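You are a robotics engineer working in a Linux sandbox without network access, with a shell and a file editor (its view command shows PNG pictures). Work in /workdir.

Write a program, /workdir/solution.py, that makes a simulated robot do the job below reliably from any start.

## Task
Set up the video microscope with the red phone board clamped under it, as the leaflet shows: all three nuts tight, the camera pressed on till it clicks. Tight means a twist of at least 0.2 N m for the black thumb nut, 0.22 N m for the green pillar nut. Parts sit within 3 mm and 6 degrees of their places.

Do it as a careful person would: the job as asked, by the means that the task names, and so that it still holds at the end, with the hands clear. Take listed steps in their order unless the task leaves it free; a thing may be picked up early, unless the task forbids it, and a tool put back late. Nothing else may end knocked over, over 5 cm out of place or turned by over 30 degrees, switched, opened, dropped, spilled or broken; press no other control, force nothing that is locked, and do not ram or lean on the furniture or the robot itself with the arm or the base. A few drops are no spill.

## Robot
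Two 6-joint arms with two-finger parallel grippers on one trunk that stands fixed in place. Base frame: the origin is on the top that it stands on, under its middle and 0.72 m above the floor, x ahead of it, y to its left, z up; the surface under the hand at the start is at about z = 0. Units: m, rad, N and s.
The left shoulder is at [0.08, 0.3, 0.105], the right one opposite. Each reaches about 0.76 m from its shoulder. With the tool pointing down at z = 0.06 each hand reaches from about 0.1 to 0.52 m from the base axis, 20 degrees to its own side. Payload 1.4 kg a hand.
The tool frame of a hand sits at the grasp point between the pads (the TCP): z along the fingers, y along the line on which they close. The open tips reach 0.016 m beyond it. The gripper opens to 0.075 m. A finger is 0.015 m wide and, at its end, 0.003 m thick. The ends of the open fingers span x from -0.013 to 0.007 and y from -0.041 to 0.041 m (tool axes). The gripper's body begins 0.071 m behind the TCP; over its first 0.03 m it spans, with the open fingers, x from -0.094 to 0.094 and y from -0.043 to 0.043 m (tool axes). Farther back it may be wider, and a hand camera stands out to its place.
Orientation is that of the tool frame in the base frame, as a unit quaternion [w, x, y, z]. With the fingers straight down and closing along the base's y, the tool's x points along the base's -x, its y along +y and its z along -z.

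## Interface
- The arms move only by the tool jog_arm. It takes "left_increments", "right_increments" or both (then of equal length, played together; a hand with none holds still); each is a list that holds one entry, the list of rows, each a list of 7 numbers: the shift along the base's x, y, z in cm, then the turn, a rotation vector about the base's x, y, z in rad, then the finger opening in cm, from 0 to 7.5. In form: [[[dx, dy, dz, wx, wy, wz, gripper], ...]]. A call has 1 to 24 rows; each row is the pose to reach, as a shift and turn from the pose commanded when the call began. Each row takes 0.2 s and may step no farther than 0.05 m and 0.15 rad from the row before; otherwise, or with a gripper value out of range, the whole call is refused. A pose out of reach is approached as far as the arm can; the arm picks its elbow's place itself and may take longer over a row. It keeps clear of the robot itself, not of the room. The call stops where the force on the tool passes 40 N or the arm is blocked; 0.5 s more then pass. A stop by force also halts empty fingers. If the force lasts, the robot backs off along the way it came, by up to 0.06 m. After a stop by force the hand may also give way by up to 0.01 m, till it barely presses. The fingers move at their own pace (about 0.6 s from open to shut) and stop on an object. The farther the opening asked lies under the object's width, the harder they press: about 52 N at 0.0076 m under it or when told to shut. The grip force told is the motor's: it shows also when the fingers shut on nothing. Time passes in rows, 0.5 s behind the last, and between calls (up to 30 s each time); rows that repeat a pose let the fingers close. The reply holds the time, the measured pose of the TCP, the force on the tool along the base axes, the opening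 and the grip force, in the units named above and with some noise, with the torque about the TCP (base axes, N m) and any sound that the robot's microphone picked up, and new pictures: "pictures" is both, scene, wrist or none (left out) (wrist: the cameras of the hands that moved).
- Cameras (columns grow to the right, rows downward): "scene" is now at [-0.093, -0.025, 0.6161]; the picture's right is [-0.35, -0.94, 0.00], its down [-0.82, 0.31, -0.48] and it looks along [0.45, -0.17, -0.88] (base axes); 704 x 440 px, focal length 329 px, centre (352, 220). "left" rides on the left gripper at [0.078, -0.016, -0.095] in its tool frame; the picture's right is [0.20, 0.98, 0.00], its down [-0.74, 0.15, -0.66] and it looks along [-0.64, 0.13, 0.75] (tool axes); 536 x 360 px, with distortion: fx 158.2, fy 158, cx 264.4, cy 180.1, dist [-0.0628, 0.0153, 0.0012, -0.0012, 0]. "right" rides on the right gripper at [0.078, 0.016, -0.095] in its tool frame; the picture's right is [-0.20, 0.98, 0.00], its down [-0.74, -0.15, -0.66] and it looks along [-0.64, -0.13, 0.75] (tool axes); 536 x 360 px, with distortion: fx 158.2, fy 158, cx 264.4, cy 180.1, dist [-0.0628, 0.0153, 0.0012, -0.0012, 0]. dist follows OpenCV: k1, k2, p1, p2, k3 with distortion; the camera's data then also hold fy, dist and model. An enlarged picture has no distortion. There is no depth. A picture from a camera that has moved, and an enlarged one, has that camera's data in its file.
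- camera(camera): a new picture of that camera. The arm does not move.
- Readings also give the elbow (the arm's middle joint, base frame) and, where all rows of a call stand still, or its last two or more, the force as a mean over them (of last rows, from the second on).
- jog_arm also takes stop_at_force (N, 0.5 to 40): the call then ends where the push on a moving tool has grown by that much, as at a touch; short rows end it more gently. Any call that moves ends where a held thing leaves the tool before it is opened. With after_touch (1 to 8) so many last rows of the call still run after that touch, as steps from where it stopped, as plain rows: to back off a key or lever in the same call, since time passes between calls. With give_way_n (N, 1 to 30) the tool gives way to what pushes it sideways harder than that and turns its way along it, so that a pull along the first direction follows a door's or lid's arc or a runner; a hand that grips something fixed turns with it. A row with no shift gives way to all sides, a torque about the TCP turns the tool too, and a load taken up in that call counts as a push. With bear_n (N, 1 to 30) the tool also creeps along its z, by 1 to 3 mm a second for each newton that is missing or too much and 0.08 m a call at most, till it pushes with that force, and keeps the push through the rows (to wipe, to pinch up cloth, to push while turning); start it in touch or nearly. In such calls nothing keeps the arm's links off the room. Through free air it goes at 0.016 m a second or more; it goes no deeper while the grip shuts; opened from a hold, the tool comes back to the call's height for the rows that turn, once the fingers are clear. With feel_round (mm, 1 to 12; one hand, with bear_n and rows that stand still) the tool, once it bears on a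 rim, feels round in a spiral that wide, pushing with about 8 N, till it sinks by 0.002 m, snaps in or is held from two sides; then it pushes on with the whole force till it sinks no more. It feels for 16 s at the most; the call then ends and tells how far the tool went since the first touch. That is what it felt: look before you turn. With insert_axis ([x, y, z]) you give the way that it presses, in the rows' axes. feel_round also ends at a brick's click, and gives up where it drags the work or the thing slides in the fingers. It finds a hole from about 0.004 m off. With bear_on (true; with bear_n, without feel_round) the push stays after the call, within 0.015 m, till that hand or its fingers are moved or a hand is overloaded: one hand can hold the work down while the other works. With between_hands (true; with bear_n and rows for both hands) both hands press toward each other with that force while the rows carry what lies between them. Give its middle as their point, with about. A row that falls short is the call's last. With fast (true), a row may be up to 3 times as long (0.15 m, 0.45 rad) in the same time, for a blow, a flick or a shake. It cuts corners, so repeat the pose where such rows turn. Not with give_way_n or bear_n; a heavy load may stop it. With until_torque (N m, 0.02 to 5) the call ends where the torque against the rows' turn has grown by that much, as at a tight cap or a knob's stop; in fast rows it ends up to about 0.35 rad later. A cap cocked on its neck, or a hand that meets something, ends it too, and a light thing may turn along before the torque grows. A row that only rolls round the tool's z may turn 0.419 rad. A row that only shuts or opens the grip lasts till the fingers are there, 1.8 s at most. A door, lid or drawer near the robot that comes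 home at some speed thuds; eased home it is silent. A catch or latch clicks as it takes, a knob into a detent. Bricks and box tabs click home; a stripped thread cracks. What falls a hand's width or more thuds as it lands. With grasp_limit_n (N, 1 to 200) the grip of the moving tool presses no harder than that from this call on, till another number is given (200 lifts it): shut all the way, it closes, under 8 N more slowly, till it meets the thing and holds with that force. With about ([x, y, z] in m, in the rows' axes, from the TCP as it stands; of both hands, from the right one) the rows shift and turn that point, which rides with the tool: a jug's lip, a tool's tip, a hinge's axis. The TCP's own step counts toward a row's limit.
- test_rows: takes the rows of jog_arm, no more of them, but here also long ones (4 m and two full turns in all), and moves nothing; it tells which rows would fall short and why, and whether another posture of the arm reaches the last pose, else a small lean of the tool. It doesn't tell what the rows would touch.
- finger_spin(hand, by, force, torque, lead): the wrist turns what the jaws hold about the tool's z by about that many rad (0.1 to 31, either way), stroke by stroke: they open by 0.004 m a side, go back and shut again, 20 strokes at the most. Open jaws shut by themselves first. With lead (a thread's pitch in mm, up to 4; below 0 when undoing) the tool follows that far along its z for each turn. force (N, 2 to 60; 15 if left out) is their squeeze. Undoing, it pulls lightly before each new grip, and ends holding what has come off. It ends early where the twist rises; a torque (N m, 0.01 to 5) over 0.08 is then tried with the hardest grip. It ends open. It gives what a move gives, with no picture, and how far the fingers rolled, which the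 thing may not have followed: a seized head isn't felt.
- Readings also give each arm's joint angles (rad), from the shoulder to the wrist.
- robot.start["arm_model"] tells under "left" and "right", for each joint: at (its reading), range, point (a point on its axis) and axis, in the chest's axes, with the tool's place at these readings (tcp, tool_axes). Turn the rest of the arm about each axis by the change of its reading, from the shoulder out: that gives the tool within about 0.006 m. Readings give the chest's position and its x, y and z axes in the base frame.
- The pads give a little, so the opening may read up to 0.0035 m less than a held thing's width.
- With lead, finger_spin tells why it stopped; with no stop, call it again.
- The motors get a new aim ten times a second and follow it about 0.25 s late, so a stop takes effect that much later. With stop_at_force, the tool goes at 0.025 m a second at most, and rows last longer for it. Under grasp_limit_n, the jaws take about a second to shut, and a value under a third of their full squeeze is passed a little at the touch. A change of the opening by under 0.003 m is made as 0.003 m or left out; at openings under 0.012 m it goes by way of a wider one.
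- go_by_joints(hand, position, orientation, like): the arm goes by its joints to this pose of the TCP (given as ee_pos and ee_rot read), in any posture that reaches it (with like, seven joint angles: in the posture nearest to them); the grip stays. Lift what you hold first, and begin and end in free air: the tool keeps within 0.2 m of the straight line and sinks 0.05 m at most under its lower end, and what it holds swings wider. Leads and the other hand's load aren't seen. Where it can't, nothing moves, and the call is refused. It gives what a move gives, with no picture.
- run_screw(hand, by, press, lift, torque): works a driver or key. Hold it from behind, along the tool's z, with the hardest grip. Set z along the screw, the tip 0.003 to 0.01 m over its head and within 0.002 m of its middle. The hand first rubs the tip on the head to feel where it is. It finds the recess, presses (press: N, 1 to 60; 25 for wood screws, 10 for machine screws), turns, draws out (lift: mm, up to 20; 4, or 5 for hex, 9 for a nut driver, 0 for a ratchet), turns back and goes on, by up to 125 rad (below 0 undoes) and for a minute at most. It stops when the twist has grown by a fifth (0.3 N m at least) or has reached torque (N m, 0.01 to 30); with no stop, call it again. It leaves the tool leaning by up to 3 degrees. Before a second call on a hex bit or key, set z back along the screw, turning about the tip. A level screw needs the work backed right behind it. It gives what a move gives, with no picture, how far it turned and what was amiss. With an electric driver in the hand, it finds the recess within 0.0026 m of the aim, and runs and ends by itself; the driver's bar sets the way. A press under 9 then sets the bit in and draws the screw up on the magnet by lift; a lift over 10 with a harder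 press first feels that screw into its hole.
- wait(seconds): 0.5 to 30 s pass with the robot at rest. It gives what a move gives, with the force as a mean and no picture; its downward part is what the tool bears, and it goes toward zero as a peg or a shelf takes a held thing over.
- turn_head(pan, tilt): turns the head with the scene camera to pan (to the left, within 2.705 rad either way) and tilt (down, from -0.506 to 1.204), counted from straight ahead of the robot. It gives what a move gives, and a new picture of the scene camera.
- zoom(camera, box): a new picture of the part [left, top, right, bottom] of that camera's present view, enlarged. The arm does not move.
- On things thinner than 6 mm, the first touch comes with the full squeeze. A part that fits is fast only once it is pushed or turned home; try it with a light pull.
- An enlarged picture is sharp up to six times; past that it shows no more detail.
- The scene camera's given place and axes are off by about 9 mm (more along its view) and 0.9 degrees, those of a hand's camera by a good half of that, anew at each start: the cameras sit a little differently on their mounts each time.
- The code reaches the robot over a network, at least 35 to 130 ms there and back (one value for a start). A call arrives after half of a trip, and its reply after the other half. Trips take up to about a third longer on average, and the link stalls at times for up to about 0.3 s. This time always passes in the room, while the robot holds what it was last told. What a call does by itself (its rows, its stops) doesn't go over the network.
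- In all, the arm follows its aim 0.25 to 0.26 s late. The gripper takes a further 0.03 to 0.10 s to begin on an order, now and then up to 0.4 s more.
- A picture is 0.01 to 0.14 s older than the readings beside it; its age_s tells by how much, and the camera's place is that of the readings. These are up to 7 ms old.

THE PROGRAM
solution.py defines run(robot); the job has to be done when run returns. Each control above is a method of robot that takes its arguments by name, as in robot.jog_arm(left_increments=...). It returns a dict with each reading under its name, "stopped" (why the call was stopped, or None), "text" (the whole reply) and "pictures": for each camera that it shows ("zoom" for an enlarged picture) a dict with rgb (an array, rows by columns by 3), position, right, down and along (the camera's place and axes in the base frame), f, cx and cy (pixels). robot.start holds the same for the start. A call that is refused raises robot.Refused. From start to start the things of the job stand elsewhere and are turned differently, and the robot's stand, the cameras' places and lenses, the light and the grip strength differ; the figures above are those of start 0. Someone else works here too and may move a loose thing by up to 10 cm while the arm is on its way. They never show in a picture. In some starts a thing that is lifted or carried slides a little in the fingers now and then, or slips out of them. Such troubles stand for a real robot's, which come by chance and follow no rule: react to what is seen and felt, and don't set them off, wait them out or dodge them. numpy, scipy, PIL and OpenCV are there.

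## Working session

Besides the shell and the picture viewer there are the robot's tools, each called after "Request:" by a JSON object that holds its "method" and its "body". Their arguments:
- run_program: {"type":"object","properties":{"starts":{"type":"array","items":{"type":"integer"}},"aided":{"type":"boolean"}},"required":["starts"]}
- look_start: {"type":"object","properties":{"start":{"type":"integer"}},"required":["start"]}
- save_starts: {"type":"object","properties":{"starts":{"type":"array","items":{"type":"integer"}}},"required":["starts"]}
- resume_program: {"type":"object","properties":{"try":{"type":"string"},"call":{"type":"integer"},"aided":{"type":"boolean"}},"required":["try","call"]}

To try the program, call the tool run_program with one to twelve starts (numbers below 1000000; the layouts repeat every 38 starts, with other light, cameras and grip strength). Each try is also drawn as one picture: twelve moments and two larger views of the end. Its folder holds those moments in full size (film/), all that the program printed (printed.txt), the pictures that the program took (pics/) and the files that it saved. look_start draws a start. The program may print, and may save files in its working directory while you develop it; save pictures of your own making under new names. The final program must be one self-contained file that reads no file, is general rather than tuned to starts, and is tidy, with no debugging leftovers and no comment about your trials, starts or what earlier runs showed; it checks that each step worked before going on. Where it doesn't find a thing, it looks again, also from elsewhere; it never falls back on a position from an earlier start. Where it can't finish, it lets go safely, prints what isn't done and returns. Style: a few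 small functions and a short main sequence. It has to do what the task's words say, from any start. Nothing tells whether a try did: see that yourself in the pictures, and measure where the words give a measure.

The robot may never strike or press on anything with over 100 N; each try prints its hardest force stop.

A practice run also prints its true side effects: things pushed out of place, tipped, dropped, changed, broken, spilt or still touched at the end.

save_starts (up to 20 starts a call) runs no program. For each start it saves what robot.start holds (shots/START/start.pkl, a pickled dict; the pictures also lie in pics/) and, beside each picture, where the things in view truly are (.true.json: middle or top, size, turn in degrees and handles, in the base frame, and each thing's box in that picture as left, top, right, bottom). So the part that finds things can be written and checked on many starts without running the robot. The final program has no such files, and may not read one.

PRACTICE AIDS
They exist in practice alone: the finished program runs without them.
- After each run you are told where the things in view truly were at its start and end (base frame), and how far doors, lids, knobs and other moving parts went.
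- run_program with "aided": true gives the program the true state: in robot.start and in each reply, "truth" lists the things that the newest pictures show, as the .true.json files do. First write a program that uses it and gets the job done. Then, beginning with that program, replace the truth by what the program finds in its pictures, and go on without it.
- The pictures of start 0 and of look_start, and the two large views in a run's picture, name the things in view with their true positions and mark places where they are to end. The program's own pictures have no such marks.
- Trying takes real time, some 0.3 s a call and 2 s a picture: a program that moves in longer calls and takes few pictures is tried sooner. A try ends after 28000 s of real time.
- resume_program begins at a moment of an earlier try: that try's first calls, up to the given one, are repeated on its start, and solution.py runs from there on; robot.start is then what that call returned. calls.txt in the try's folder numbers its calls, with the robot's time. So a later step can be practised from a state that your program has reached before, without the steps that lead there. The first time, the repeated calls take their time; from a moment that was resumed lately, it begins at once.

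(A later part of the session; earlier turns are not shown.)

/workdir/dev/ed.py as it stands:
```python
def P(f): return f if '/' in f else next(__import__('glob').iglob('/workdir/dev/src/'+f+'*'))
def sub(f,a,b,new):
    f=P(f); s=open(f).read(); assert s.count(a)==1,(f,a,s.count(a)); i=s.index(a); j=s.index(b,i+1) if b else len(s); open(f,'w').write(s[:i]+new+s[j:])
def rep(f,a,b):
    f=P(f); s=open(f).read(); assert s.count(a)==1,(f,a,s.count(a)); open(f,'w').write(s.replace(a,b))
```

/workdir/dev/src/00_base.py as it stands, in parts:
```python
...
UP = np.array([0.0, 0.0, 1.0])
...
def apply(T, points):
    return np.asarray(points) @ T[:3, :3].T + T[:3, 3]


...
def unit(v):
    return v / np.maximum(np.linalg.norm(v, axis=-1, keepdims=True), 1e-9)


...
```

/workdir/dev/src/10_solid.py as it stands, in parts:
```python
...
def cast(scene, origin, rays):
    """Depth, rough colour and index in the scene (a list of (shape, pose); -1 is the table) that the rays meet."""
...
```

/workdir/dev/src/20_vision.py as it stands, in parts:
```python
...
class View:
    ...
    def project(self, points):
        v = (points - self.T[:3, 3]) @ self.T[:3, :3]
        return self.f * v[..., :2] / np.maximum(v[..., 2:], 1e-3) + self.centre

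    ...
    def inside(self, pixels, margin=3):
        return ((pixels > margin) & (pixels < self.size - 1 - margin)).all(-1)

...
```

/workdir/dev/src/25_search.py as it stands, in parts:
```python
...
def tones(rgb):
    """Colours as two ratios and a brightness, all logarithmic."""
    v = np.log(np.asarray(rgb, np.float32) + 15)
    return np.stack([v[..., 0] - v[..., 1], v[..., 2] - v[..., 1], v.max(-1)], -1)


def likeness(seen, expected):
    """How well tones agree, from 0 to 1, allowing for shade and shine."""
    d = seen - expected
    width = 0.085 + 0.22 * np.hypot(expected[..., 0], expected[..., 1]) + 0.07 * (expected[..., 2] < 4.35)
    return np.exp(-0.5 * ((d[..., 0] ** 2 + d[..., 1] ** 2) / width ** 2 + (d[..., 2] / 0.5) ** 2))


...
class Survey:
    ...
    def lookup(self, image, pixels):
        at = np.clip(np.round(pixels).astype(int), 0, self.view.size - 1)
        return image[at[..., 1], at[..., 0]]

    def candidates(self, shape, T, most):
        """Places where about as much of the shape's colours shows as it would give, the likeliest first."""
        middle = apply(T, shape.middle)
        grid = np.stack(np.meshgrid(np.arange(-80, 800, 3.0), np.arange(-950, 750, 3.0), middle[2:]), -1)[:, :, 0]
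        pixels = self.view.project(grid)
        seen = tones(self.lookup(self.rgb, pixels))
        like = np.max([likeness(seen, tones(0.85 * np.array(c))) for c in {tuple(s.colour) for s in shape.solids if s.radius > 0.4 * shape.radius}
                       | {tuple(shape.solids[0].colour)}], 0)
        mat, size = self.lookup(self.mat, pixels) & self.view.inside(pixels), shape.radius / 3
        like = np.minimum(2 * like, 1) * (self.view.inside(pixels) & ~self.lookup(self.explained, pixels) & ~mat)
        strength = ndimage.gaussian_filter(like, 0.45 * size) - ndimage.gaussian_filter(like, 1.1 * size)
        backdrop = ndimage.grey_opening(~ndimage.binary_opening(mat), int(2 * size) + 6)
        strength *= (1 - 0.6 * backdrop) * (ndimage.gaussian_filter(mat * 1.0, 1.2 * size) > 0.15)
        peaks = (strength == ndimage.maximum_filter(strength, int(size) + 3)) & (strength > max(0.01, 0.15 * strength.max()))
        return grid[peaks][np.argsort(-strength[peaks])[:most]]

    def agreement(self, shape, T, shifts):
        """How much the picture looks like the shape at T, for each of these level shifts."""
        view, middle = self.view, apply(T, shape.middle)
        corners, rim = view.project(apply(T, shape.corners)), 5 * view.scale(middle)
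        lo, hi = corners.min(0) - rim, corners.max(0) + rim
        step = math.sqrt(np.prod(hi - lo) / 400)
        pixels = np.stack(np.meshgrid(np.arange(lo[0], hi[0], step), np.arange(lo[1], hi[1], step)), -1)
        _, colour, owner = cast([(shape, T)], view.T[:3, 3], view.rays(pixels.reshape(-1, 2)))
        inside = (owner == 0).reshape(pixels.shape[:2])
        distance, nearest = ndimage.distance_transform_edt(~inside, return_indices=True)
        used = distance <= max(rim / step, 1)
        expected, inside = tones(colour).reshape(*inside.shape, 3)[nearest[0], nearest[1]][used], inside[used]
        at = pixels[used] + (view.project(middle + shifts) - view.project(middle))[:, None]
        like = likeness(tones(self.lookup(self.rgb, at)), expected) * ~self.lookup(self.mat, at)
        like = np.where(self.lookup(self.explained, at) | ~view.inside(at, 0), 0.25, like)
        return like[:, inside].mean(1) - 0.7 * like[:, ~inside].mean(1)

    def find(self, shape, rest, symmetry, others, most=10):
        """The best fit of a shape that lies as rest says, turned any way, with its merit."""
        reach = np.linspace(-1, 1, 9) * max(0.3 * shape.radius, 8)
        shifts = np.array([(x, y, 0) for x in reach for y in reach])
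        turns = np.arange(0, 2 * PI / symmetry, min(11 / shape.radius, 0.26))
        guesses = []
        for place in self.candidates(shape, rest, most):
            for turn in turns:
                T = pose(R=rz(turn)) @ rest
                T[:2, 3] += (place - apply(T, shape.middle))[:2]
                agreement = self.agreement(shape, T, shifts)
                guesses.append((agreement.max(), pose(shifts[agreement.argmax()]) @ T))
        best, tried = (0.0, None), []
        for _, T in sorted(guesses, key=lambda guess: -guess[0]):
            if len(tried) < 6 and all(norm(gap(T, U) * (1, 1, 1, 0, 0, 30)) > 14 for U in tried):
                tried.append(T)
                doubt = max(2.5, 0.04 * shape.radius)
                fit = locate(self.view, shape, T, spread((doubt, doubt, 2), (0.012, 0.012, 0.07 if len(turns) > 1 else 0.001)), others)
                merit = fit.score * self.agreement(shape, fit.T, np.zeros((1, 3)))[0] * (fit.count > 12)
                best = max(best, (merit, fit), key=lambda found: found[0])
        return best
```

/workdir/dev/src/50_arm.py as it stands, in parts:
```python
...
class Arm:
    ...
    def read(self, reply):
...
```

View /workdir/m.png

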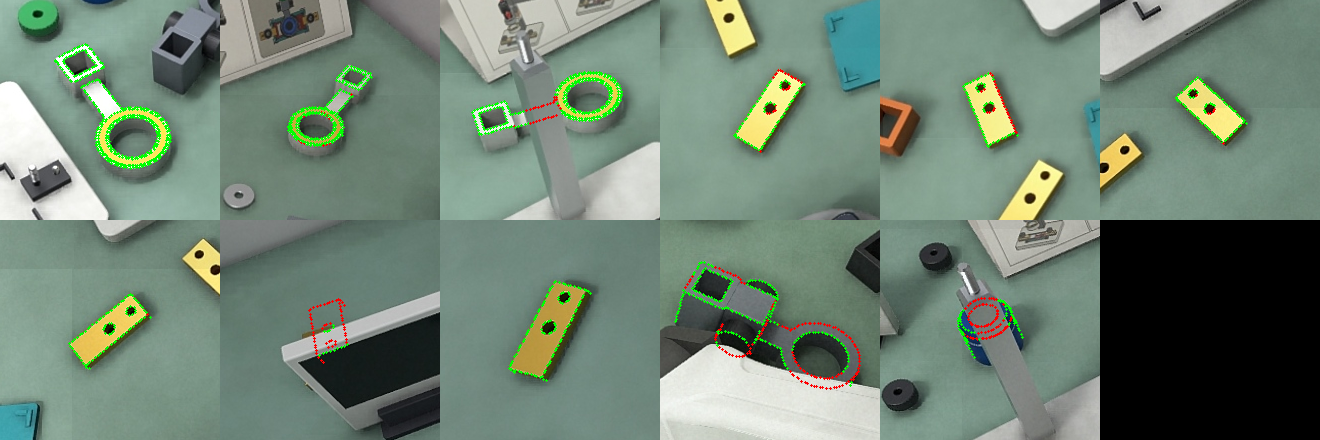

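```bash
cd /workdir && python3 - <<'EOF'
exec(open('/workdir/dev/ed.py').read())
sub('25',"    def candidates(","    def agreement(",'''    def candidates(self, shape, rest, turns, most):
        """Places where the shape's colours fill its outline and the mat lies round it, the likeliest first."""
        middle, cells = apply(rest, shape.middle), int(1.3 * shape.radius / 3) + 4
        grid = np.stack(np.meshgrid(np.arange(-80, 800, 3.0), np.arange(-950, 750, 3.0), middle[2:]), -1)[:, :, 0]
        pixels = self.view.project(grid)
        seen, mat = tones(self.lookup(self.rgb, pixels)), self.lookup(self.mat, pixels)
        unknown = self.lookup(self.explained, pixels) | ~self.view.inside(pixels)
        like = np.max([likeness(seen, tones(0.85 * np.array(c))) for c in {tuple(s.colour) for s in shape.solids if s.radius > 0.3 * shape.radius}], 0)
        like, mat = np.float32(np.minimum(2 * like, 1) * ~mat * ~unknown), np.float32(np.where(unknown, 0.4, mat))
        patch = np.stack(np.meshgrid(*[3.0 * np.arange(-cells, cells + 1)] * 2, [-3000]), -1).reshape(-1, 3)
        outline = (cast([(shape, rest)], middle + 3000 * UP, unit(patch))[2] == 0).reshape(2 * cells + 1, -1)
        away = 3 * ndimage.distance_transform_edt(~outline) - 0.4 * middle[2]
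        strength = np.zeros(like.shape)
        for turn in turns:
            inner, rim = (ndimage.rotate(mask / mask.sum(), -math.degrees(turn), reshape=False, order=1) for mask in (outline, (away > 2) & (away < 11)))
            filled = cv2.filter2D(like, -1, inner - 0.7 * rim)
            strength = np.maximum(strength, filled * np.minimum(1.6 * cv2.filter2D(mat, -1, rim), 1))
        peaks = (strength == ndimage.maximum_filter(strength, int(shape.radius / 3) + 3)) & (strength > max(0.05, 0.3 * strength.max()))
        return grid[peaks][np.argsort(-strength[peaks])[:most]]

''')
rep('25',"self.candidates(shape, rest, most)","self.candidates(shape, rest, turns, most)")
rep('25',"others, most=10):","others, most=6):")
rep('25',"max(0.3 * shape.radius, 8)","max(0.22 * shape.radius, 6)")
EOF
export OMP_NUM_THREADS=1 OPENBLAS_NUM_THREADS=1; (NEXT=1 python3 dev/t_find.py runs/035_start{1,2,3,4,5} &  NEXT=1 python3 dev/t_find.py runs/035_start{6,8,9,10,7}; wait)
```

```text
035_start6 90s 204MB stan 78, crad 62/14, boar 61, clam 78, clam 58/32, thum 72, thum 18!MISSED, long 67/18, lamp 73, oran 62/10, focu 50/11, brac 75/10, wash 78/31, gree 51, lens 7!MISSED, came 50, moni 50/23
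035_start1 95s 204MB stan 75, crad 71/14, boar 74, clam 77, clam 60/33, thum 81, thum 80/23, long 66/25, lamp 69, oran 66, focu 61/12, brac 62, wash 61/24, gree 56/10, lens 4!MISSED, came 43, moni 40/24
035_start8 92s 263MB stan 74, crad 86/12, boar 65, clam 75, clam 30/28!BAD(546,10), thum 78, thum 73/17, long 67, lamp 70, oran 63, focu 53, brac 74, wash 22!MISSED, gree 52, lens 64, came 49, moni 50/24
035_start2 87s 260MB stan 81, crad 89/13, boar 58, clam 76, clam 71/32, thum 70, thum 20!MISSED, long 62/10, lamp 72, oran 53, focu 55/10, brac 44, wash 74/33, gree 52, lens 67, came 44, moni 22!MISSED
035_start9 90s 280MB stan 79/9, crad 86/13, boar 53, clam 75, clam 66/34, thum 76, thum 71/22, long 57/9, lamp 72, oran 58, focu 56/11, brac 62/9, wash 80/39, gree 42, lens 63, came 36, moni 66/22
035_start3 90s 278MB stan 77, crad 83/14, boar 59, clam 68, clam 41/33, thum 74, thum 70/22, long 60/8, lamp 70, oran 60, focu 59/9, brac 54, wash 79/28, gree 54, lens 68, came 4!MISSED, moni 26/24!BAD(632,-150)
035_start4 92s 295MB stan 74, crad 88/13, boar 58, clam 77, clam 73/33, thum 73, thum 70/21, long 57, lamp 72, oran 60, focu 55/10, brac 64, wash 57/28, gree 46/8, lens 73, came 46, moni 70/25
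035_start10 95s 297MB stan 76, crad 82/15, boar 60, clam 77, clam 59/31, thum 71, thum 71/16, long 57, lamp 69, oran 61, focu 47/10, brac 74, wash 79/21, gree 49, lens 68, came 48, moni 47/23
035_start5 90s 305MB stan 79, crad 86/14, boar 68, clam 79, clam 78/45, thum 75, thum 71/20, long 69/33, lamp 72, oran 52, focu 34/10, brac 21!MISSED, wash 46/19, gree 64/11, lens 65/8, came 43, moni 48/20
035_start7 100s 306MB stan 71, crad 86/15, boar 63, clam 33!BAD(609,-174), clam 30/15!BAD(439,6), thum 73, thum 67/17, long 72/9, lamp 54, oran 56, focu 57/9, brac 69/8, wash 83/31, gree 55/10, lens 65/9, came 44, moni 33/24
```

```bash
cd /workdir && wc -l dev/src/*.py && cat dev/src/00_base.py dev/src/10_solid.py
```

```text
   96 dev/src/00_base.py
  116 dev/src/10_solid.py
  113 dev/src/15_models.py
  165 dev/src/20_vision.py
  119 dev/src/25_search.py
   49 dev/src/30_kin.py
   87 dev/src/40_belief.py
  223 dev/src/50_arm.py
  201 dev/src/60_bench.py
  210 dev/src/70_plan.py
  107 dev/src/80_survey.py
  153 dev/src/85_skills.py
   54 dev/src/90_main.py
 1693 total
"""Sets up the video microscope as its leaflet shows.

Every part has a small solid model. Its place is found by fitting that model's edges to enlarged pictures, both
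where it lies and in the fingers, and it is then steered onto its seat relative to the stand seen in the same view.
Lengths are in mm, angles in rad; poses are 4 x 4 matrices in the base frame.
"""
import math
from dataclasses import dataclass, replace
from functools import lru_cache
from itertools import product

import cv2
import numpy as np
from scipy import ndimage
from scipy.sparse.csgraph import dijkstra
from scipy.spatial.transform import Rotation

PI = math.pi
UP = np.array([0.0, 0.0, 1.0])


class Trouble(Exception):
    """A step did not work out."""


# ---------------------------------------------------------------- poses

def rx(a):
    c, s = math.cos(a), math.sin(a)
    return np.array([[1, 0, 0], [0, c, -s], [0, s, c]])


def ry(a):
    c, s = math.cos(a), math.sin(a)
    return np.array([[c, 0, s], [0, 1, 0], [-s, 0, c]])


def rz(a):
    c, s = math.cos(a), math.sin(a)
    return np.array([[c, -s, 0], [s, c, 0], [0, 0, 1]])


def rot(vector):
    return cv2.Rodrigues(np.array(vector, float))[0]


def rotvec(R):
    return Rotation.from_matrix(R).as_rotvec()


def pose(p=(0, 0, 0), R=None):
    T = np.eye(4)
    T[:3, 3] = p
    if R is not None:
        T[:3, :3] = R
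    return T


def inv(T):
    return pose(-T[:3, :3].T @ T[:3, 3], T[:3, :3].T)


def apply(T, points):
    return np.asarray(points) @ T[:3, :3].T + T[:3, 3]


def moved(T, d):
    """T shifted by d[:3] and turned about its own origin by d[3:], both in the axes that T is given in."""
    return pose(T[:3, 3] + d[:3], rot(d[3:]) @ T[:3, :3])


def gap(A, B):
    """The move that takes A to B."""
    return np.r_[B[:3, 3] - A[:3, 3], rotvec(B[:3, :3] @ A[:3, :3].T)]


def lifted(T, height):
    return pose(T[:3, 3] + UP * height, T[:3, :3])


def yaw_of(T):
    return math.atan2(T[1, 0] - T[0, 1], T[0, 0] + T[1, 1])


def norm(v):
    return float(np.linalg.norm(v))


def unit(v):
    return v / np.maximum(np.linalg.norm(v, axis=-1, keepdims=True), 1e-9)


def dots(a, b):
    return np.einsum('...i,...i->...', a, b)


# ---------------------------------------------------------------- solids

def rect(x0, x1, y0, y1, radius=0.0):
    """A rectangle's outline, anticlockwise, with corners of that radius."""
    x0, x1 = sorted((x0, x1))
    y0, y1 = sorted((y0, y1))
    arc = np.linspace(0, PI / 2, 5 if radius > 3 else 4 if radius else 1)
    corners = (x1 - radius, y1 - radius), (x0 + radius, y1 - radius), (x0 + radius, y0 + radius), (x1 - radius, y0 + radius)
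    return np.array([(x + radius * math.cos(a + k * PI / 2), y + radius * math.sin(a + k * PI / 2))
                     for k, (x, y) in enumerate(corners) for a in arc])


def square(side, radius=0.0, x=0.0):
    return rect(x - side / 2, x + side / 2, -side / 2, side / 2, radius)


def disc(radius, x=0.0, y=0.0):
    count = 16 if radius < 6 else 32
    a = np.arange(count) * 2 * PI / count
    return np.c_[np.cos(a), np.sin(a)] * radius * (1 + (PI / count) ** 2 / 3) + (x, y)


class Solid:
    """A convex block between two heights, with holes (outline, floor height) going down from its top."""

    def __init__(self, outline, z0, z1, colour, top=None, holes=(), fillet=0.0, at=None, edges=True, metal=False):
        self.at = np.eye(4) if at is None else at
        self.colour, self.fillet, self.metal, self.rims = np.array(colour, float), fillet, metal, []
        self.corners, self.planes = self.block(outline, outline if top is None else top, z0, z1, 1)
        self.holes = [self.block(hole, hole, floor, z1, -1, floor <= z0)[1] for hole, floor in holes]
        self.middle = (self.corners.max(0) + self.corners.min(0)) / 2
        self.radius = np.linalg.norm(self.corners - self.middle, axis=1).max()
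        if not edges:
            self.rims = []

    def block(self, lower, upper, z0, z1, sign, through=True):
        """Corners and planes of the block (sign 1) or of a hole (-1); its edges are added to self.rims."""
        lo, hi = (apply(self.at, np.c_[outline, np.full(len(outline), z)]) for outline, z in ((lower, z0), (upper, z1)))
        lo_next, hi_next = np.roll(lo, -1, 0), np.roll(hi, -1, 0)
        sides = unit(np.cross(hi_next - lo, hi - lo_next))
        up = np.tile(self.at[:3, 2], (len(lo), 1))
        self.rims.append((hi, hi_next, up, sign * sides))
        if through:
            self.rims.append((lo, lo_next, -up, sign * sides))
        if sign > 0:
            self.rims.append((lo, hi, sides, np.roll(sides, 1, 0)))
        normals = np.r_[sides, up[:1], -up[:1]]
        extra = 0.01 * (sign < 0)
        return np.r_[lo, hi], (normals, np.r_[dots(sides, lo + hi_next) / 2, up[0] @ hi[0] + extra, extra - up[0] @ lo[0]])

    def hit(self, origin, rays):
        """Depth, surface normal and whether that is inside a hole, for rays from one origin."""
        def span(planes):
            normals, offsets = planes
            slope = rays @ normals.T
            t = (offsets - normals @ origin) / np.where(np.abs(slope) < 1e-9, 1e-9, slope)
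            enter, leave = np.where(slope < 0, t, -np.inf), np.where(slope >= 0, t, np.inf)
            return enter.max(1), leave.min(1), normals[enter.argmax(1)], normals[leave.argmin(1)]

        near, far, normal, _ = span(self.planes)
        inner = np.zeros(len(rays), bool)
        for hole in self.holes:
            enter, leave, _, wall = span(hole)
            inside = (enter <= near) & (near < leave)
            near, normal, inner = np.where(inside, leave, near), np.where(inside[:, None], -wall, normal), inner | inside
        return np.where((near < far) & (near > 0), near, np.inf), normal, inner


class Shape:
    """A thing made of solids, with points spread along all their edges."""

    def __init__(self, solids, spacing=1.2):
        self.solids = solids
        self.corners = np.concatenate([s.corners for s in solids])
        self.lo, self.hi = self.corners.min(0), self.corners.max(0)
        self.middle, self.radius = (self.lo + self.hi) / 2, norm(self.hi - self.lo) / 2
        self.centres, self.radii = np.array([s.middle for s in solids]), np.array([s.radius for s in solids])
        self.normals, self.offsets = (np.concatenate(column) for column in zip(*[s.planes for s in solids]))
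        self.starts = np.cumsum([0] + [len(s.planes[1]) for s in solids[:-1]])
        rims = [(*rim, np.full(len(rim[0]), s.fillet), np.full(len(rim[0]), s.metal)) for s in solids for rim in s.rims]
        if rims:
            a, b, n1, n2, fillet, metal = (np.concatenate(column) for column in zip(*rims))
            length = np.linalg.norm(b - a, axis=1)
            count = np.clip(length / spacing + 0.637, 1, 48).astype(int)
            edge = np.repeat(np.arange(len(a)), count)
            share = (np.arange(len(edge)) - np.repeat(np.cumsum(count) - count, count) + 0.5) / count[edge]
            self.points = a[edge] + (b - a)[edge] * share[:, None]
            self.along, self.n1, self.n2 = unit(b - a)[edge], n1[edge], n2[edge]
            self.fillet, self.metal, self.length = fillet[edge], metal[edge], (length / count)[edge]

    def distance(self, points):
        """How far the points are from it at least; its holes count as filled."""
        return np.maximum.reduceat(points @ self.normals.T - self.offsets, self.starts, axis=1).min(1)


TABLE_COLOUR = np.array([134.0, 158.0, 149.0])


def cast(scene, origin, rays):
    """Depth, rough colour and index in the scene (a list of (shape, pose); -1 is the table) that the rays meet."""
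    depth, colour = np.full(len(rays), np.inf), np.tile(TABLE_COLOUR, (len(rays), 1))
    owner = np.full(len(rays), -1)
    for index, (shape, T) in enumerate(scene):
        o, d = (origin - T[:3, 3]) @ T[:3, :3], rays @ T[:3, :3]
        toward = shape.centres - o
        near = (d @ toward.T) ** 2 > dots(toward, toward) - shape.radii ** 2
        for k in np.flatnonzero(near.any(0)):
            rows = np.flatnonzero(near[:, k])
            t, normal, inner = shape.solids[k].hit(o, d[rows])
            first = t < depth[rows]
            shade = (0.58 + 0.42 * (normal[first] @ T[2, :3])) * np.where(inner[first], 0.6, 1)
            rows = rows[first]
            depth[rows], colour[rows], owner[rows] = t[first], shape.solids[k].colour * shade[:, None], index
    return depth, colour, owner
```

```bash
cd /workdir && cat dev/src/15_models.py dev/src/20_vision.py
```

```text
# ---------------------------------------------------------------- the kit

WHITE, BLACK, STEEL, GREY = (228, 230, 230), (62, 62, 68), (185, 188, 194), (118, 125, 145)
TEAL, RED, GOLD, ORANGE = (60, 160, 175), (160, 65, 65), (205, 172, 76), (210, 110, 55)
GREEN, BLUE, YELLOW, BRIGHT = (40, 140, 72), (35, 85, 190), (235, 215, 95), (250, 255, 255)
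PILLAR_X, PILLAR_TOP, STUD_Y, STUD_TOP = 83.0, 199.0, 66.0, 46.5


def corner_guides(inner, outer, start, z0, z1, colour):
    """The four L-shaped guides round a seat."""
    legs = (inner[0], outer[0], start[1], outer[1]), (start[0], outer[0], inner[1], outer[1])
    return [Solid(rect(sx * x0, sx * x1, sy * y0, sy * y1), z0, z1, colour, fillet=0.3)
            for sx in (1, -1) for sy in (1, -1) for x0, x1, y0, y1 in legs]


def pin(radius, x, y, z0, z1):
    return Solid(disc(radius, x, y), z0, z1, STEEL, edges=False)


def sleeve(height, colour):
    return Solid(square(30, 2), 0, height, colour, holes=[(square(20.5), 0)], fillet=0.1)


def nut(radius, hub, bore, colour):
    return Shape([Solid(disc(radius), 5, 15, colour, holes=[(disc(bore), 0)], fillet=0.3), Solid(disc(hub), 0, 5, colour)])


def stand_shape():
    """Its origin is on the table under the middle of the board's seat, and x points at the pillar."""
    solids = [Solid(rect(-55, 105, -100, 100, 10), 0, 16, WHITE, fillet=1.5),
              *corner_guides((29.2, 52.7), (31.5, 55.5), (16.5, 40.5), 16, 20.6, BLACK),
              Solid(square(20, 0, PILLAR_X), 16, 172, (235, 238, 242), metal=True),
              Solid(square(20, 0, PILLAR_X), 172, 177, (200, 203, 210), top=square(14, 0, PILLAR_X), edges=False),
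              pin(4, PILLAR_X, 0, 177, PILLAR_TOP)]
    for side in (1, -1):
        solids += [Solid(rect(-10, 10, 57.1 * side, 90 * side), 16, 22.6, BLACK, fillet=0.3),
                   pin(3, 0, STUD_Y * side, 22.6, STUD_TOP), pin(2.5, 0, 83 * side, 22.6, 30)]
    return Shape(solids)


STAND = stand_shape()
CRADLE = Shape([Solid(rect(-28, 28, -52, 52, 3), 0, 5, TEAL, fillet=0.3),
                *corner_guides((20.25, 46.2), (23.4, 49.4), (13.3, 39.2), 5, 7, TEAL)])
BOARD = Shape([Solid(rect(-19.9, 19.9, -46, 46, 1.5), 0, 1.7, RED, fillet=0.2), Solid(rect(-14.3, 15.1, 11.7, 35.5), 1.7, 2.6, STEEL),
               Solid(rect(2.5, 15.2, -12.3, 6.6), 1.7, 2.6, STEEL), Solid(rect(-12.8, 1.4, -30.4, -15.9), 1.7, 2.2, BLACK)])
CLAMP = Shape([Solid(rect(-10, 10, -25, 24), 0, 8, GOLD, holes=[(disc(3.6), 0), (disc(3, 0, 17), 0)], fillet=0.3)])
THUMB_NUT, PILLAR_NUT = nut(13.1, 8, 3.3, BLACK), nut(17.1, 11, 4.3, GREEN)
LONG_SPACER, SHORT_SPACER = Shape([sleeve(55, BLACK)]), Shape([sleeve(20, ORANGE)])
WASHER = Shape([Solid(disc(16), 0, 5, (195, 198, 208), holes=[(disc(4.6), 0)], fillet=0.3)])
LAMP = Shape([sleeve(22, WHITE), Solid(rect(-56, -15, -8, 8), 0, 12, WHITE, fillet=0.8),
              Solid(disc(29, -PILLAR_X), 0, 16, WHITE, holes=[(disc(18.9, -PILLAR_X), 0)], fillet=0.5),
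              Solid(disc(26.9, -PILLAR_X), 16, 16.2, YELLOW, holes=[(disc(20.9, -PILLAR_X), 16)])])
FOCUS_ARM = Shape([sleeve(40, GREY), Solid(rect(-42, -15, -13, 13), 0, 40, GREY, fillet=1.5),
                   Solid(rect(-60, -42, -9, 9), 0, 18, GREY, fillet=0.5),
                   Solid(disc(26, -PILLAR_X), 0, 18, GREY, holes=[(disc(18.4, -PILLAR_X), 0)], fillet=0.1),
                   Solid(disc(12), -25, 25, BLACK, at=pose((-29, 0, 22), rx(PI / 2)))])
BRACKET = Shape([sleeve(24, BLACK), Solid(rect(-8, 8, -26, -15), 0, 24, BLACK, fillet=0.5),
                 Solid(rect(-10.4, 10.4, -143, -26), 0, 24, BLACK, holes=[(rect(-7.6, 7.6, -140, -28.6), 5)], fillet=0.3)])
LENS = Shape([Solid(disc(18), 0, 35, BLACK), Solid(disc(22), 35, 66.8, BLACK), Solid(disc(22), 66.8, 69.4, BRIGHT),
              Solid(disc(22), 69.4, 75.5, BLACK, fillet=0.3), Solid(disc(12.4), 75.5, 84, BLACK),
              Solid(disc(12.4), 84, 86, STEEL, top=disc(9.7)), Solid(disc(9), 86, 86.1, (45, 55, 125))])
CAMERA = Shape([Solid(disc(22), 0, 26.1, BLUE), Solid(disc(22), 26.1, 27.6, BRIGHT), Solid(disc(22), 27.6, 36, BLUE),
                Solid(disc(22), 36, 40, BLUE, top=disc(19)), Solid(disc(12), 40, 40.1, (80, 80, 88))])
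MONITOR = Shape([Solid(rect(-7, 7, -55, 55), 0, 78, WHITE, fillet=2), Solid(rect(-7.2, -7, -48.8, 48.8), 23.9, 73.7, (55, 65, 62))])
BLOCK = Shape([Solid(rect(-13, 13, -42, 42, 3), 0, 8, BLACK, fillet=0.5)])
HOLDER = Shape([Solid(rect(-18, 18, -40, 40, 2), 0, 4, BLACK, fillet=0.4),
                *[Solid(rect(7.7 * side, 11 * side, -35, 35), 4, 17, BLACK, fillet=0.4) for side in (1, -1)]])


# ---------------------------------------------------------------- the robot's own shape

FINGER = np.array([[-62, -95, 3.5, 30], [-45, -59.5, 3, 21.9], [-10.9, -27.8, 0.4, 7.8], [16, -5.3, 0, 3.2]])
FINGER_EDGE, TIP = 7.0, 16.0        # FINGER's rows: z, least x, inner and outer face; its other edge is straight


@lru_cache(maxsize=64)
def fingers(opening, grown=0.0):
    """The two fingers in the tool frame."""
    solids = []
    for side in (1, -1):
        levels = [rect(x - grown, FINGER_EDGE + grown, side * (opening / 2 + inner), side * (opening / 2 + outer + grown))
                  for _, x, inner, outer in FINGER]
        solids += [Solid(levels[k], FINGER[k, 0], FINGER[k + 1, 0] + grown * (k == 2), (50, 50, 54), top=levels[k + 1],
                         fillet=0.8, edges=k > 0 and not grown) for k in range(3)]
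    return Shape(solids)


def bar(radius, z0, z1, x=0.0, y=0.0, at=None):
    return Solid(square(2 * radius, radius / 2) + (x, y), z0, z1, BLACK, at=at, edges=False)


PALM = Shape([Solid(rect(-99, 9, -48, 48), -112, -60, BLACK, edges=False), bar(33, -170, -112, -44), bar(44, -255, -165, -44),
              Solid(rect(9, 100, -28, 28), -122, -97, BLACK, edges=False)])
UPPER_LINK, FORE_LINK = Shape([bar(36, -32, 190), bar(50, 190, 305)]), Shape([bar(36, -25, 285, -55)])
FOOT = Shape([bar(40, 0, 135), Solid(rect(-37, 37, -101, 101), 0, 8, BLACK, edges=False)])
MAST = Shape([bar(54, 0, 15), bar(38, 15, 70), bar(24, 50, 560, at=pose(R=ry(-0.31)))]), pose((14, 0, 0))


@lru_cache(maxsize=64)
def hand_balls(opening):
    """Balls (x, y, z, radius) that fill the gripper and its camera, in the tool frame."""
    balls = []
    for z in (14.4, 9, 2, -6, -15, -25, -37, -50):
        x, inner, outer = (np.interp(z, FINGER[:, 0], FINGER[:, k]) for k in (1, 2, 3))
        r = (outer - inner) / 2
        balls += [(u, side * (opening / 2 + inner + r), z, r) for side in (1, -1)
                  for u in np.linspace(x + r, FINGER_EDGE - r, 3 if z > 0 else 5)]
    balls += [(x, y, -77, 15) for x in np.linspace(-82, -8, 5) for y in (-30, -10, 10, 30)]
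    balls += [(x, side * (opening / 2 + 16), -64, 12) for x in (-83, -44, -5) for side in (1, -1)]
    balls += [(-44, 0, -112, 32), (-44, 0, -145, 32), (-82, 0, -102, 14), (-44, 0, -180, 44)]
    return np.array(balls + [(85, 16, -104, 19), (85, -16, -104, 19), (58, 0, -110, 17), (26, 0, -110, 14)])


# ---------------------------------------------------------------- fitting models to pictures

def told_pose(picture):
    """Where the robot says that the picture was taken from."""
    return pose(1000 * np.array(picture['position']), rot(rotvec(np.array([picture['right'], picture['down'], picture['along']]).T)))


class View:
    """An undistorted picture and the pose T of its camera."""

    def __init__(self, picture, T=None):
        self.f, self.centre = picture['f'], np.array([picture['cx'], picture['cy']]) - 0.5
        self.told = told_pose(picture)
        self.T = self.told if T is None else T
        self.rgb, self.size = picture['rgb'], np.array(picture['rgb'].shape[1::-1])

    def project(self, points):
        v = (points - self.T[:3, 3]) @ self.T[:3, :3]
        return self.f * v[..., :2] / np.maximum(v[..., 2:], 1e-3) + self.centre

    def rays(self, pixels):
        v = (np.asarray(pixels, float) - self.centre) / self.f
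        return unit(np.concatenate([v, np.ones_like(v[..., :1])], -1)) @ self.T[:3, :3].T

    def on_level(self, pixels, z):
        rays = self.rays(pixels)
        return self.T[:3, 3] + rays * (z - self.T[2, 3]) / np.minimum(rays[..., 2:], -1e-3)

    def scale(self, point):
        """Pixels per mm at that point."""
        return self.f / max((point - self.T[:3, 3]) @ self.T[:3, 2], 20.0)

    def inside(self, pixels, margin=3):
        return ((pixels > margin) & (pixels < self.size - 1 - margin)).all(-1)

    def colours(self, pixels, blur=0.7):
        """The blurred picture's colours at a table of pixels."""
        at = np.clip(pixels, 0, self.size - 1)
        lo, hi = np.maximum(at.min((0, 1)) - 3 * blur - 2, 0).astype(int), (at.max((0, 1)) + 3 * blur + 3).astype(int)
        crop = cv2.GaussianBlur(self.rgb[lo[1]:hi[1], lo[0]:hi[0]].astype(np.float32), (0, 0), blur)
        return cv2.remap(crop, (at - lo).astype(np.float32), None, cv2.INTER_LINEAR, borderMode=cv2.BORDER_REPLICATE)


class Edges:
    """Those edge points of a shape at pose T that the view should show, and the change of colour across each."""

    def __init__(self, view, shape, T, others=(), most=420):
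        eye = apply(inv(T), view.T[:3, 3])
        sight = unit(shape.points - eye)
        front1, front2 = dots(sight, shape.n1) < 0, dots(sight, shape.n2) < 0
        outline = front1 != front2
        clear = (shape.points[:, 2] > 0.2) | (T[2, 3] > 9.5)        # a contact shadow blurs the foot of what rests
        rows = np.flatnonzero(clear & (outline | (front1 & (dots(shape.n1, shape.n2) < 0.85))))
        rows = rows[view.inside(view.project(apply(T, shape.points[rows])), 4)]
        reach = np.cumsum(shape.length[rows] * np.linalg.norm(np.cross(shape.along[rows], sight[rows]), axis=1))
        step = max(3.0 / view.scale(apply(T, shape.middle)), reach[-1] / (2 * most) if len(rows) else 0)
        rows = rows[np.diff(reach // step, prepend=0) > 0]
        both = shape.n1[rows] + shape.n2[rows]
        grazed = unit(np.cross(shape.along[rows], sight[rows]))
        grazed = np.where(outline[rows, None], grazed * np.sign(dots(grazed, both))[:, None], unit(both))
        rounding = shape.fillet[rows, None] * (grazed - both / (1 + dots(shape.n1[rows], shape.n2[rows]))[:, None])
        sharp = apply(T, shape.points[rows])
        pixels = view.project(sharp)
        tangent = unit(view.project(sharp + 0.1 * shape.along[rows] @ T[:3, :3].T) - pixels)
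        normal = tangent[:, ::-1] * (1, -1)
        rays = view.rays(np.concatenate([pixels, pixels + 1.6 * normal, pixels - 1.6 * normal]))
        depth, colour, owner = (a.reshape(3, len(rows), *a.shape[1:]) for a in cast([(shape, T), *others], view.T[:3, 3], rays))
        distance = np.linalg.norm(sharp - view.T[:3, 3], axis=1)
        hidden = (depth[0] < distance - 0.6) | ((owner[1:] > 0) & (depth[1:] < distance - 3)).any(0)
        change = colour[1] - colour[2]
        plain = shape.metal[rows] | (np.linalg.norm(change, axis=1) > 0.16 * colour[1:].mean((0, 2)) + 8)
        keep = ~hidden & plain & (owner[1:] == 0).any(0)
        self.view, self.rows, self.normal, self.change = view, rows[keep], normal[keep], change[keep]
        self.local, self.metal = (shape.points[rows] + rounding)[keep], shape.metal[rows[keep]]

    def match(self, steps):
        """How far these steps of colour across the edges go the expected way; on bare metal any way will do."""
        along = np.maximum(dots(steps, unit(self.change)[:, None]), 0)
        return np.where(self.metal[:, None], np.linalg.norm(steps, axis=2), along)

    def jacobian(self, T):
        """Pixels of the points, and how they shift across their edges as T is moved."""
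        view, points = self.view, apply(T, self.local)
        v = (points - view.T[:3, 3]) @ view.T[:3, :3]
        slope = np.c_[self.normal, -dots(self.normal, v[:, :2]) / v[:, 2]] * view.f / v[:, 2:] @ view.T[:3, :3].T
        return view.project(points), np.c_[slope, np.cross(points - T[:3, 3], slope)]

    def response(self, pixels, half, blur):
        """How much the picture looks like the expected edge at pixels (points x places x 2); may exceed 1."""
        across = half * self.normal[:, None]
        a, b = self.view.colours(pixels + across, blur), self.view.colours(pixels - across, blur)
        return self.match(a - b) ** 2 / (np.linalg.norm(a - b, axis=2) + 1e-3) / (6 + 0.075 * (a + b).mean(2))

    def peaks(self, T, reach):
        """Offsets across each edge at which the picture has an edge like it, and their weights."""
        pixels, _ = self.jacobian(T)
        steps = np.arange(-reach, reach + 1.0)
        line = pixels[:, None] + steps[None, :, None] * self.normal[:, None]
        sideways = (self.normal[:, ::-1] * (1.5, -1.5))[:, None]
        profile = sum(np.split(self.view.colours(np.concatenate([line - sideways, line, line + sideways])), 3)) / 3
        slope = profile[:, 2:] - profile[:, :-2]
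        along = self.match(slope)
        left, mid, right = along[:, :-2], along[:, 1:-1], along[:, 2:]
        strength = mid ** 2 / (np.linalg.norm(slope[:, 1:-1], axis=2) + 1e-3) / (5 + 0.1 * profile[:, 2:-2].mean(2))
        weight = np.where((mid >= left) & (mid > right), strength ** 2 / (1 + strength ** 2), 0)
        offset = steps[2:-2] + np.clip((right - left) / (2 * (2 * mid - left - right) + 1e-6), -0.5, 0.5)
        best = np.argsort(-weight, axis=1)[:, :5]
        return pixels, np.take_along_axis(offset, best, 1), np.take_along_axis(weight, best, 1)


@dataclass
class Fit:
    T: np.ndarray
    score: float = 0.0                                      # share of the expected edges that were found
    count: int = 0                                          # edge points in sight
    middle: np.ndarray = None                               # where those lie
    info: np.ndarray = None                                 # inverse covariance from the picture
    pull: np.ndarray = None                                 # info times the move that the picture alone asks for


def search_near(view, shape, T, cov, others):
    """The best pose on a grid over what cov allows round T, and the grid's step in pixels."""
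    edges = Edges(view, shape, T, others, most=45)
    if len(edges.local) < 6:
        return T, 0.0
    root = np.linalg.cholesky(cov)
    _, sizes, ways = np.linalg.svd(edges.jacobian(T)[1] @ root / math.sqrt(len(edges.local)), full_matrices=False)
    step = 2.5
    while np.prod(2 * np.round(3.2 * sizes / step) + 1) > 4000:
        step *= 1.2
    grid = np.meshgrid(*[np.arange(-n, n + 1) * step / max(size, 1e-6) for size in sizes for n in [round(3.2 * size / step)]])
    grid = np.stack(grid, -1).reshape(-1, 6)
    moves, points = grid @ ways @ root.T, apply(T, edges.local)[:, None]
    response = edges.response(view.project(points + moves[:, :3] + np.cross(moves[:, 3:], points - T[:3, 3])), 0.7 * step, round(step) / 2)
    best = np.argmax((response ** 2 / (1 + response ** 2)).mean(0) - 0.006 * dots(grid, grid))
    return moved(T, moves[best]), step


def refine(view, shape, T, prior, cov, others=(), reaches=(10, 5)):
    """Moves T till the shape's edges lie on those of the picture; prior and cov tell what was known before."""
    stiffness = np.linalg.inv(cov)
    for reach in reaches:
        edges = Edges(view, shape, T, others)
        if len(edges.local) < 6:
            return Fit(T)
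        start, offset, weight = edges.peaks(T, reach + 2)
        noise = (0.3 ** 2 + (0.08 * view.scale(apply(T, edges.local.mean(0)))) ** 2) * max(1, len(start) / 25)
        for sigma in np.geomspace(max(reach / 2.5, 1.2), 0.9, 7):
            pixels, J = edges.jacobian(T)
            miss = offset - dots(pixels - start, edges.normal)[:, None]
            like = weight * np.exp(-0.5 * (miss / sigma) ** 2)
            share = like / (like.sum(1, keepdims=True) + 0.12) / (noise * sigma)
            info, pull = (J.T * share.sum(1)) @ J, J.T @ (share * miss).sum(1)
            step = np.linalg.solve(info + stiffness, pull + stiffness @ gap(T, prior))
            T = moved(T, step)
    support = np.minimum((weight * np.exp(-0.5 * (miss / 1.3) ** 2)).max(1) / 0.6, 1)
    return Fit(T, float(support.mean()), len(support), apply(T, edges.local.mean(0)), info, pull - info @ step)


def locate(view, shape, T, cov, others):
    """Fits the shape to the picture, wherever cov allows it to be round T."""
    start, step = search_near(view, shape, T, cov, others)
    return refine(view, shape, start, T, cov, others, (round(2 * step) + 2, 5))
```

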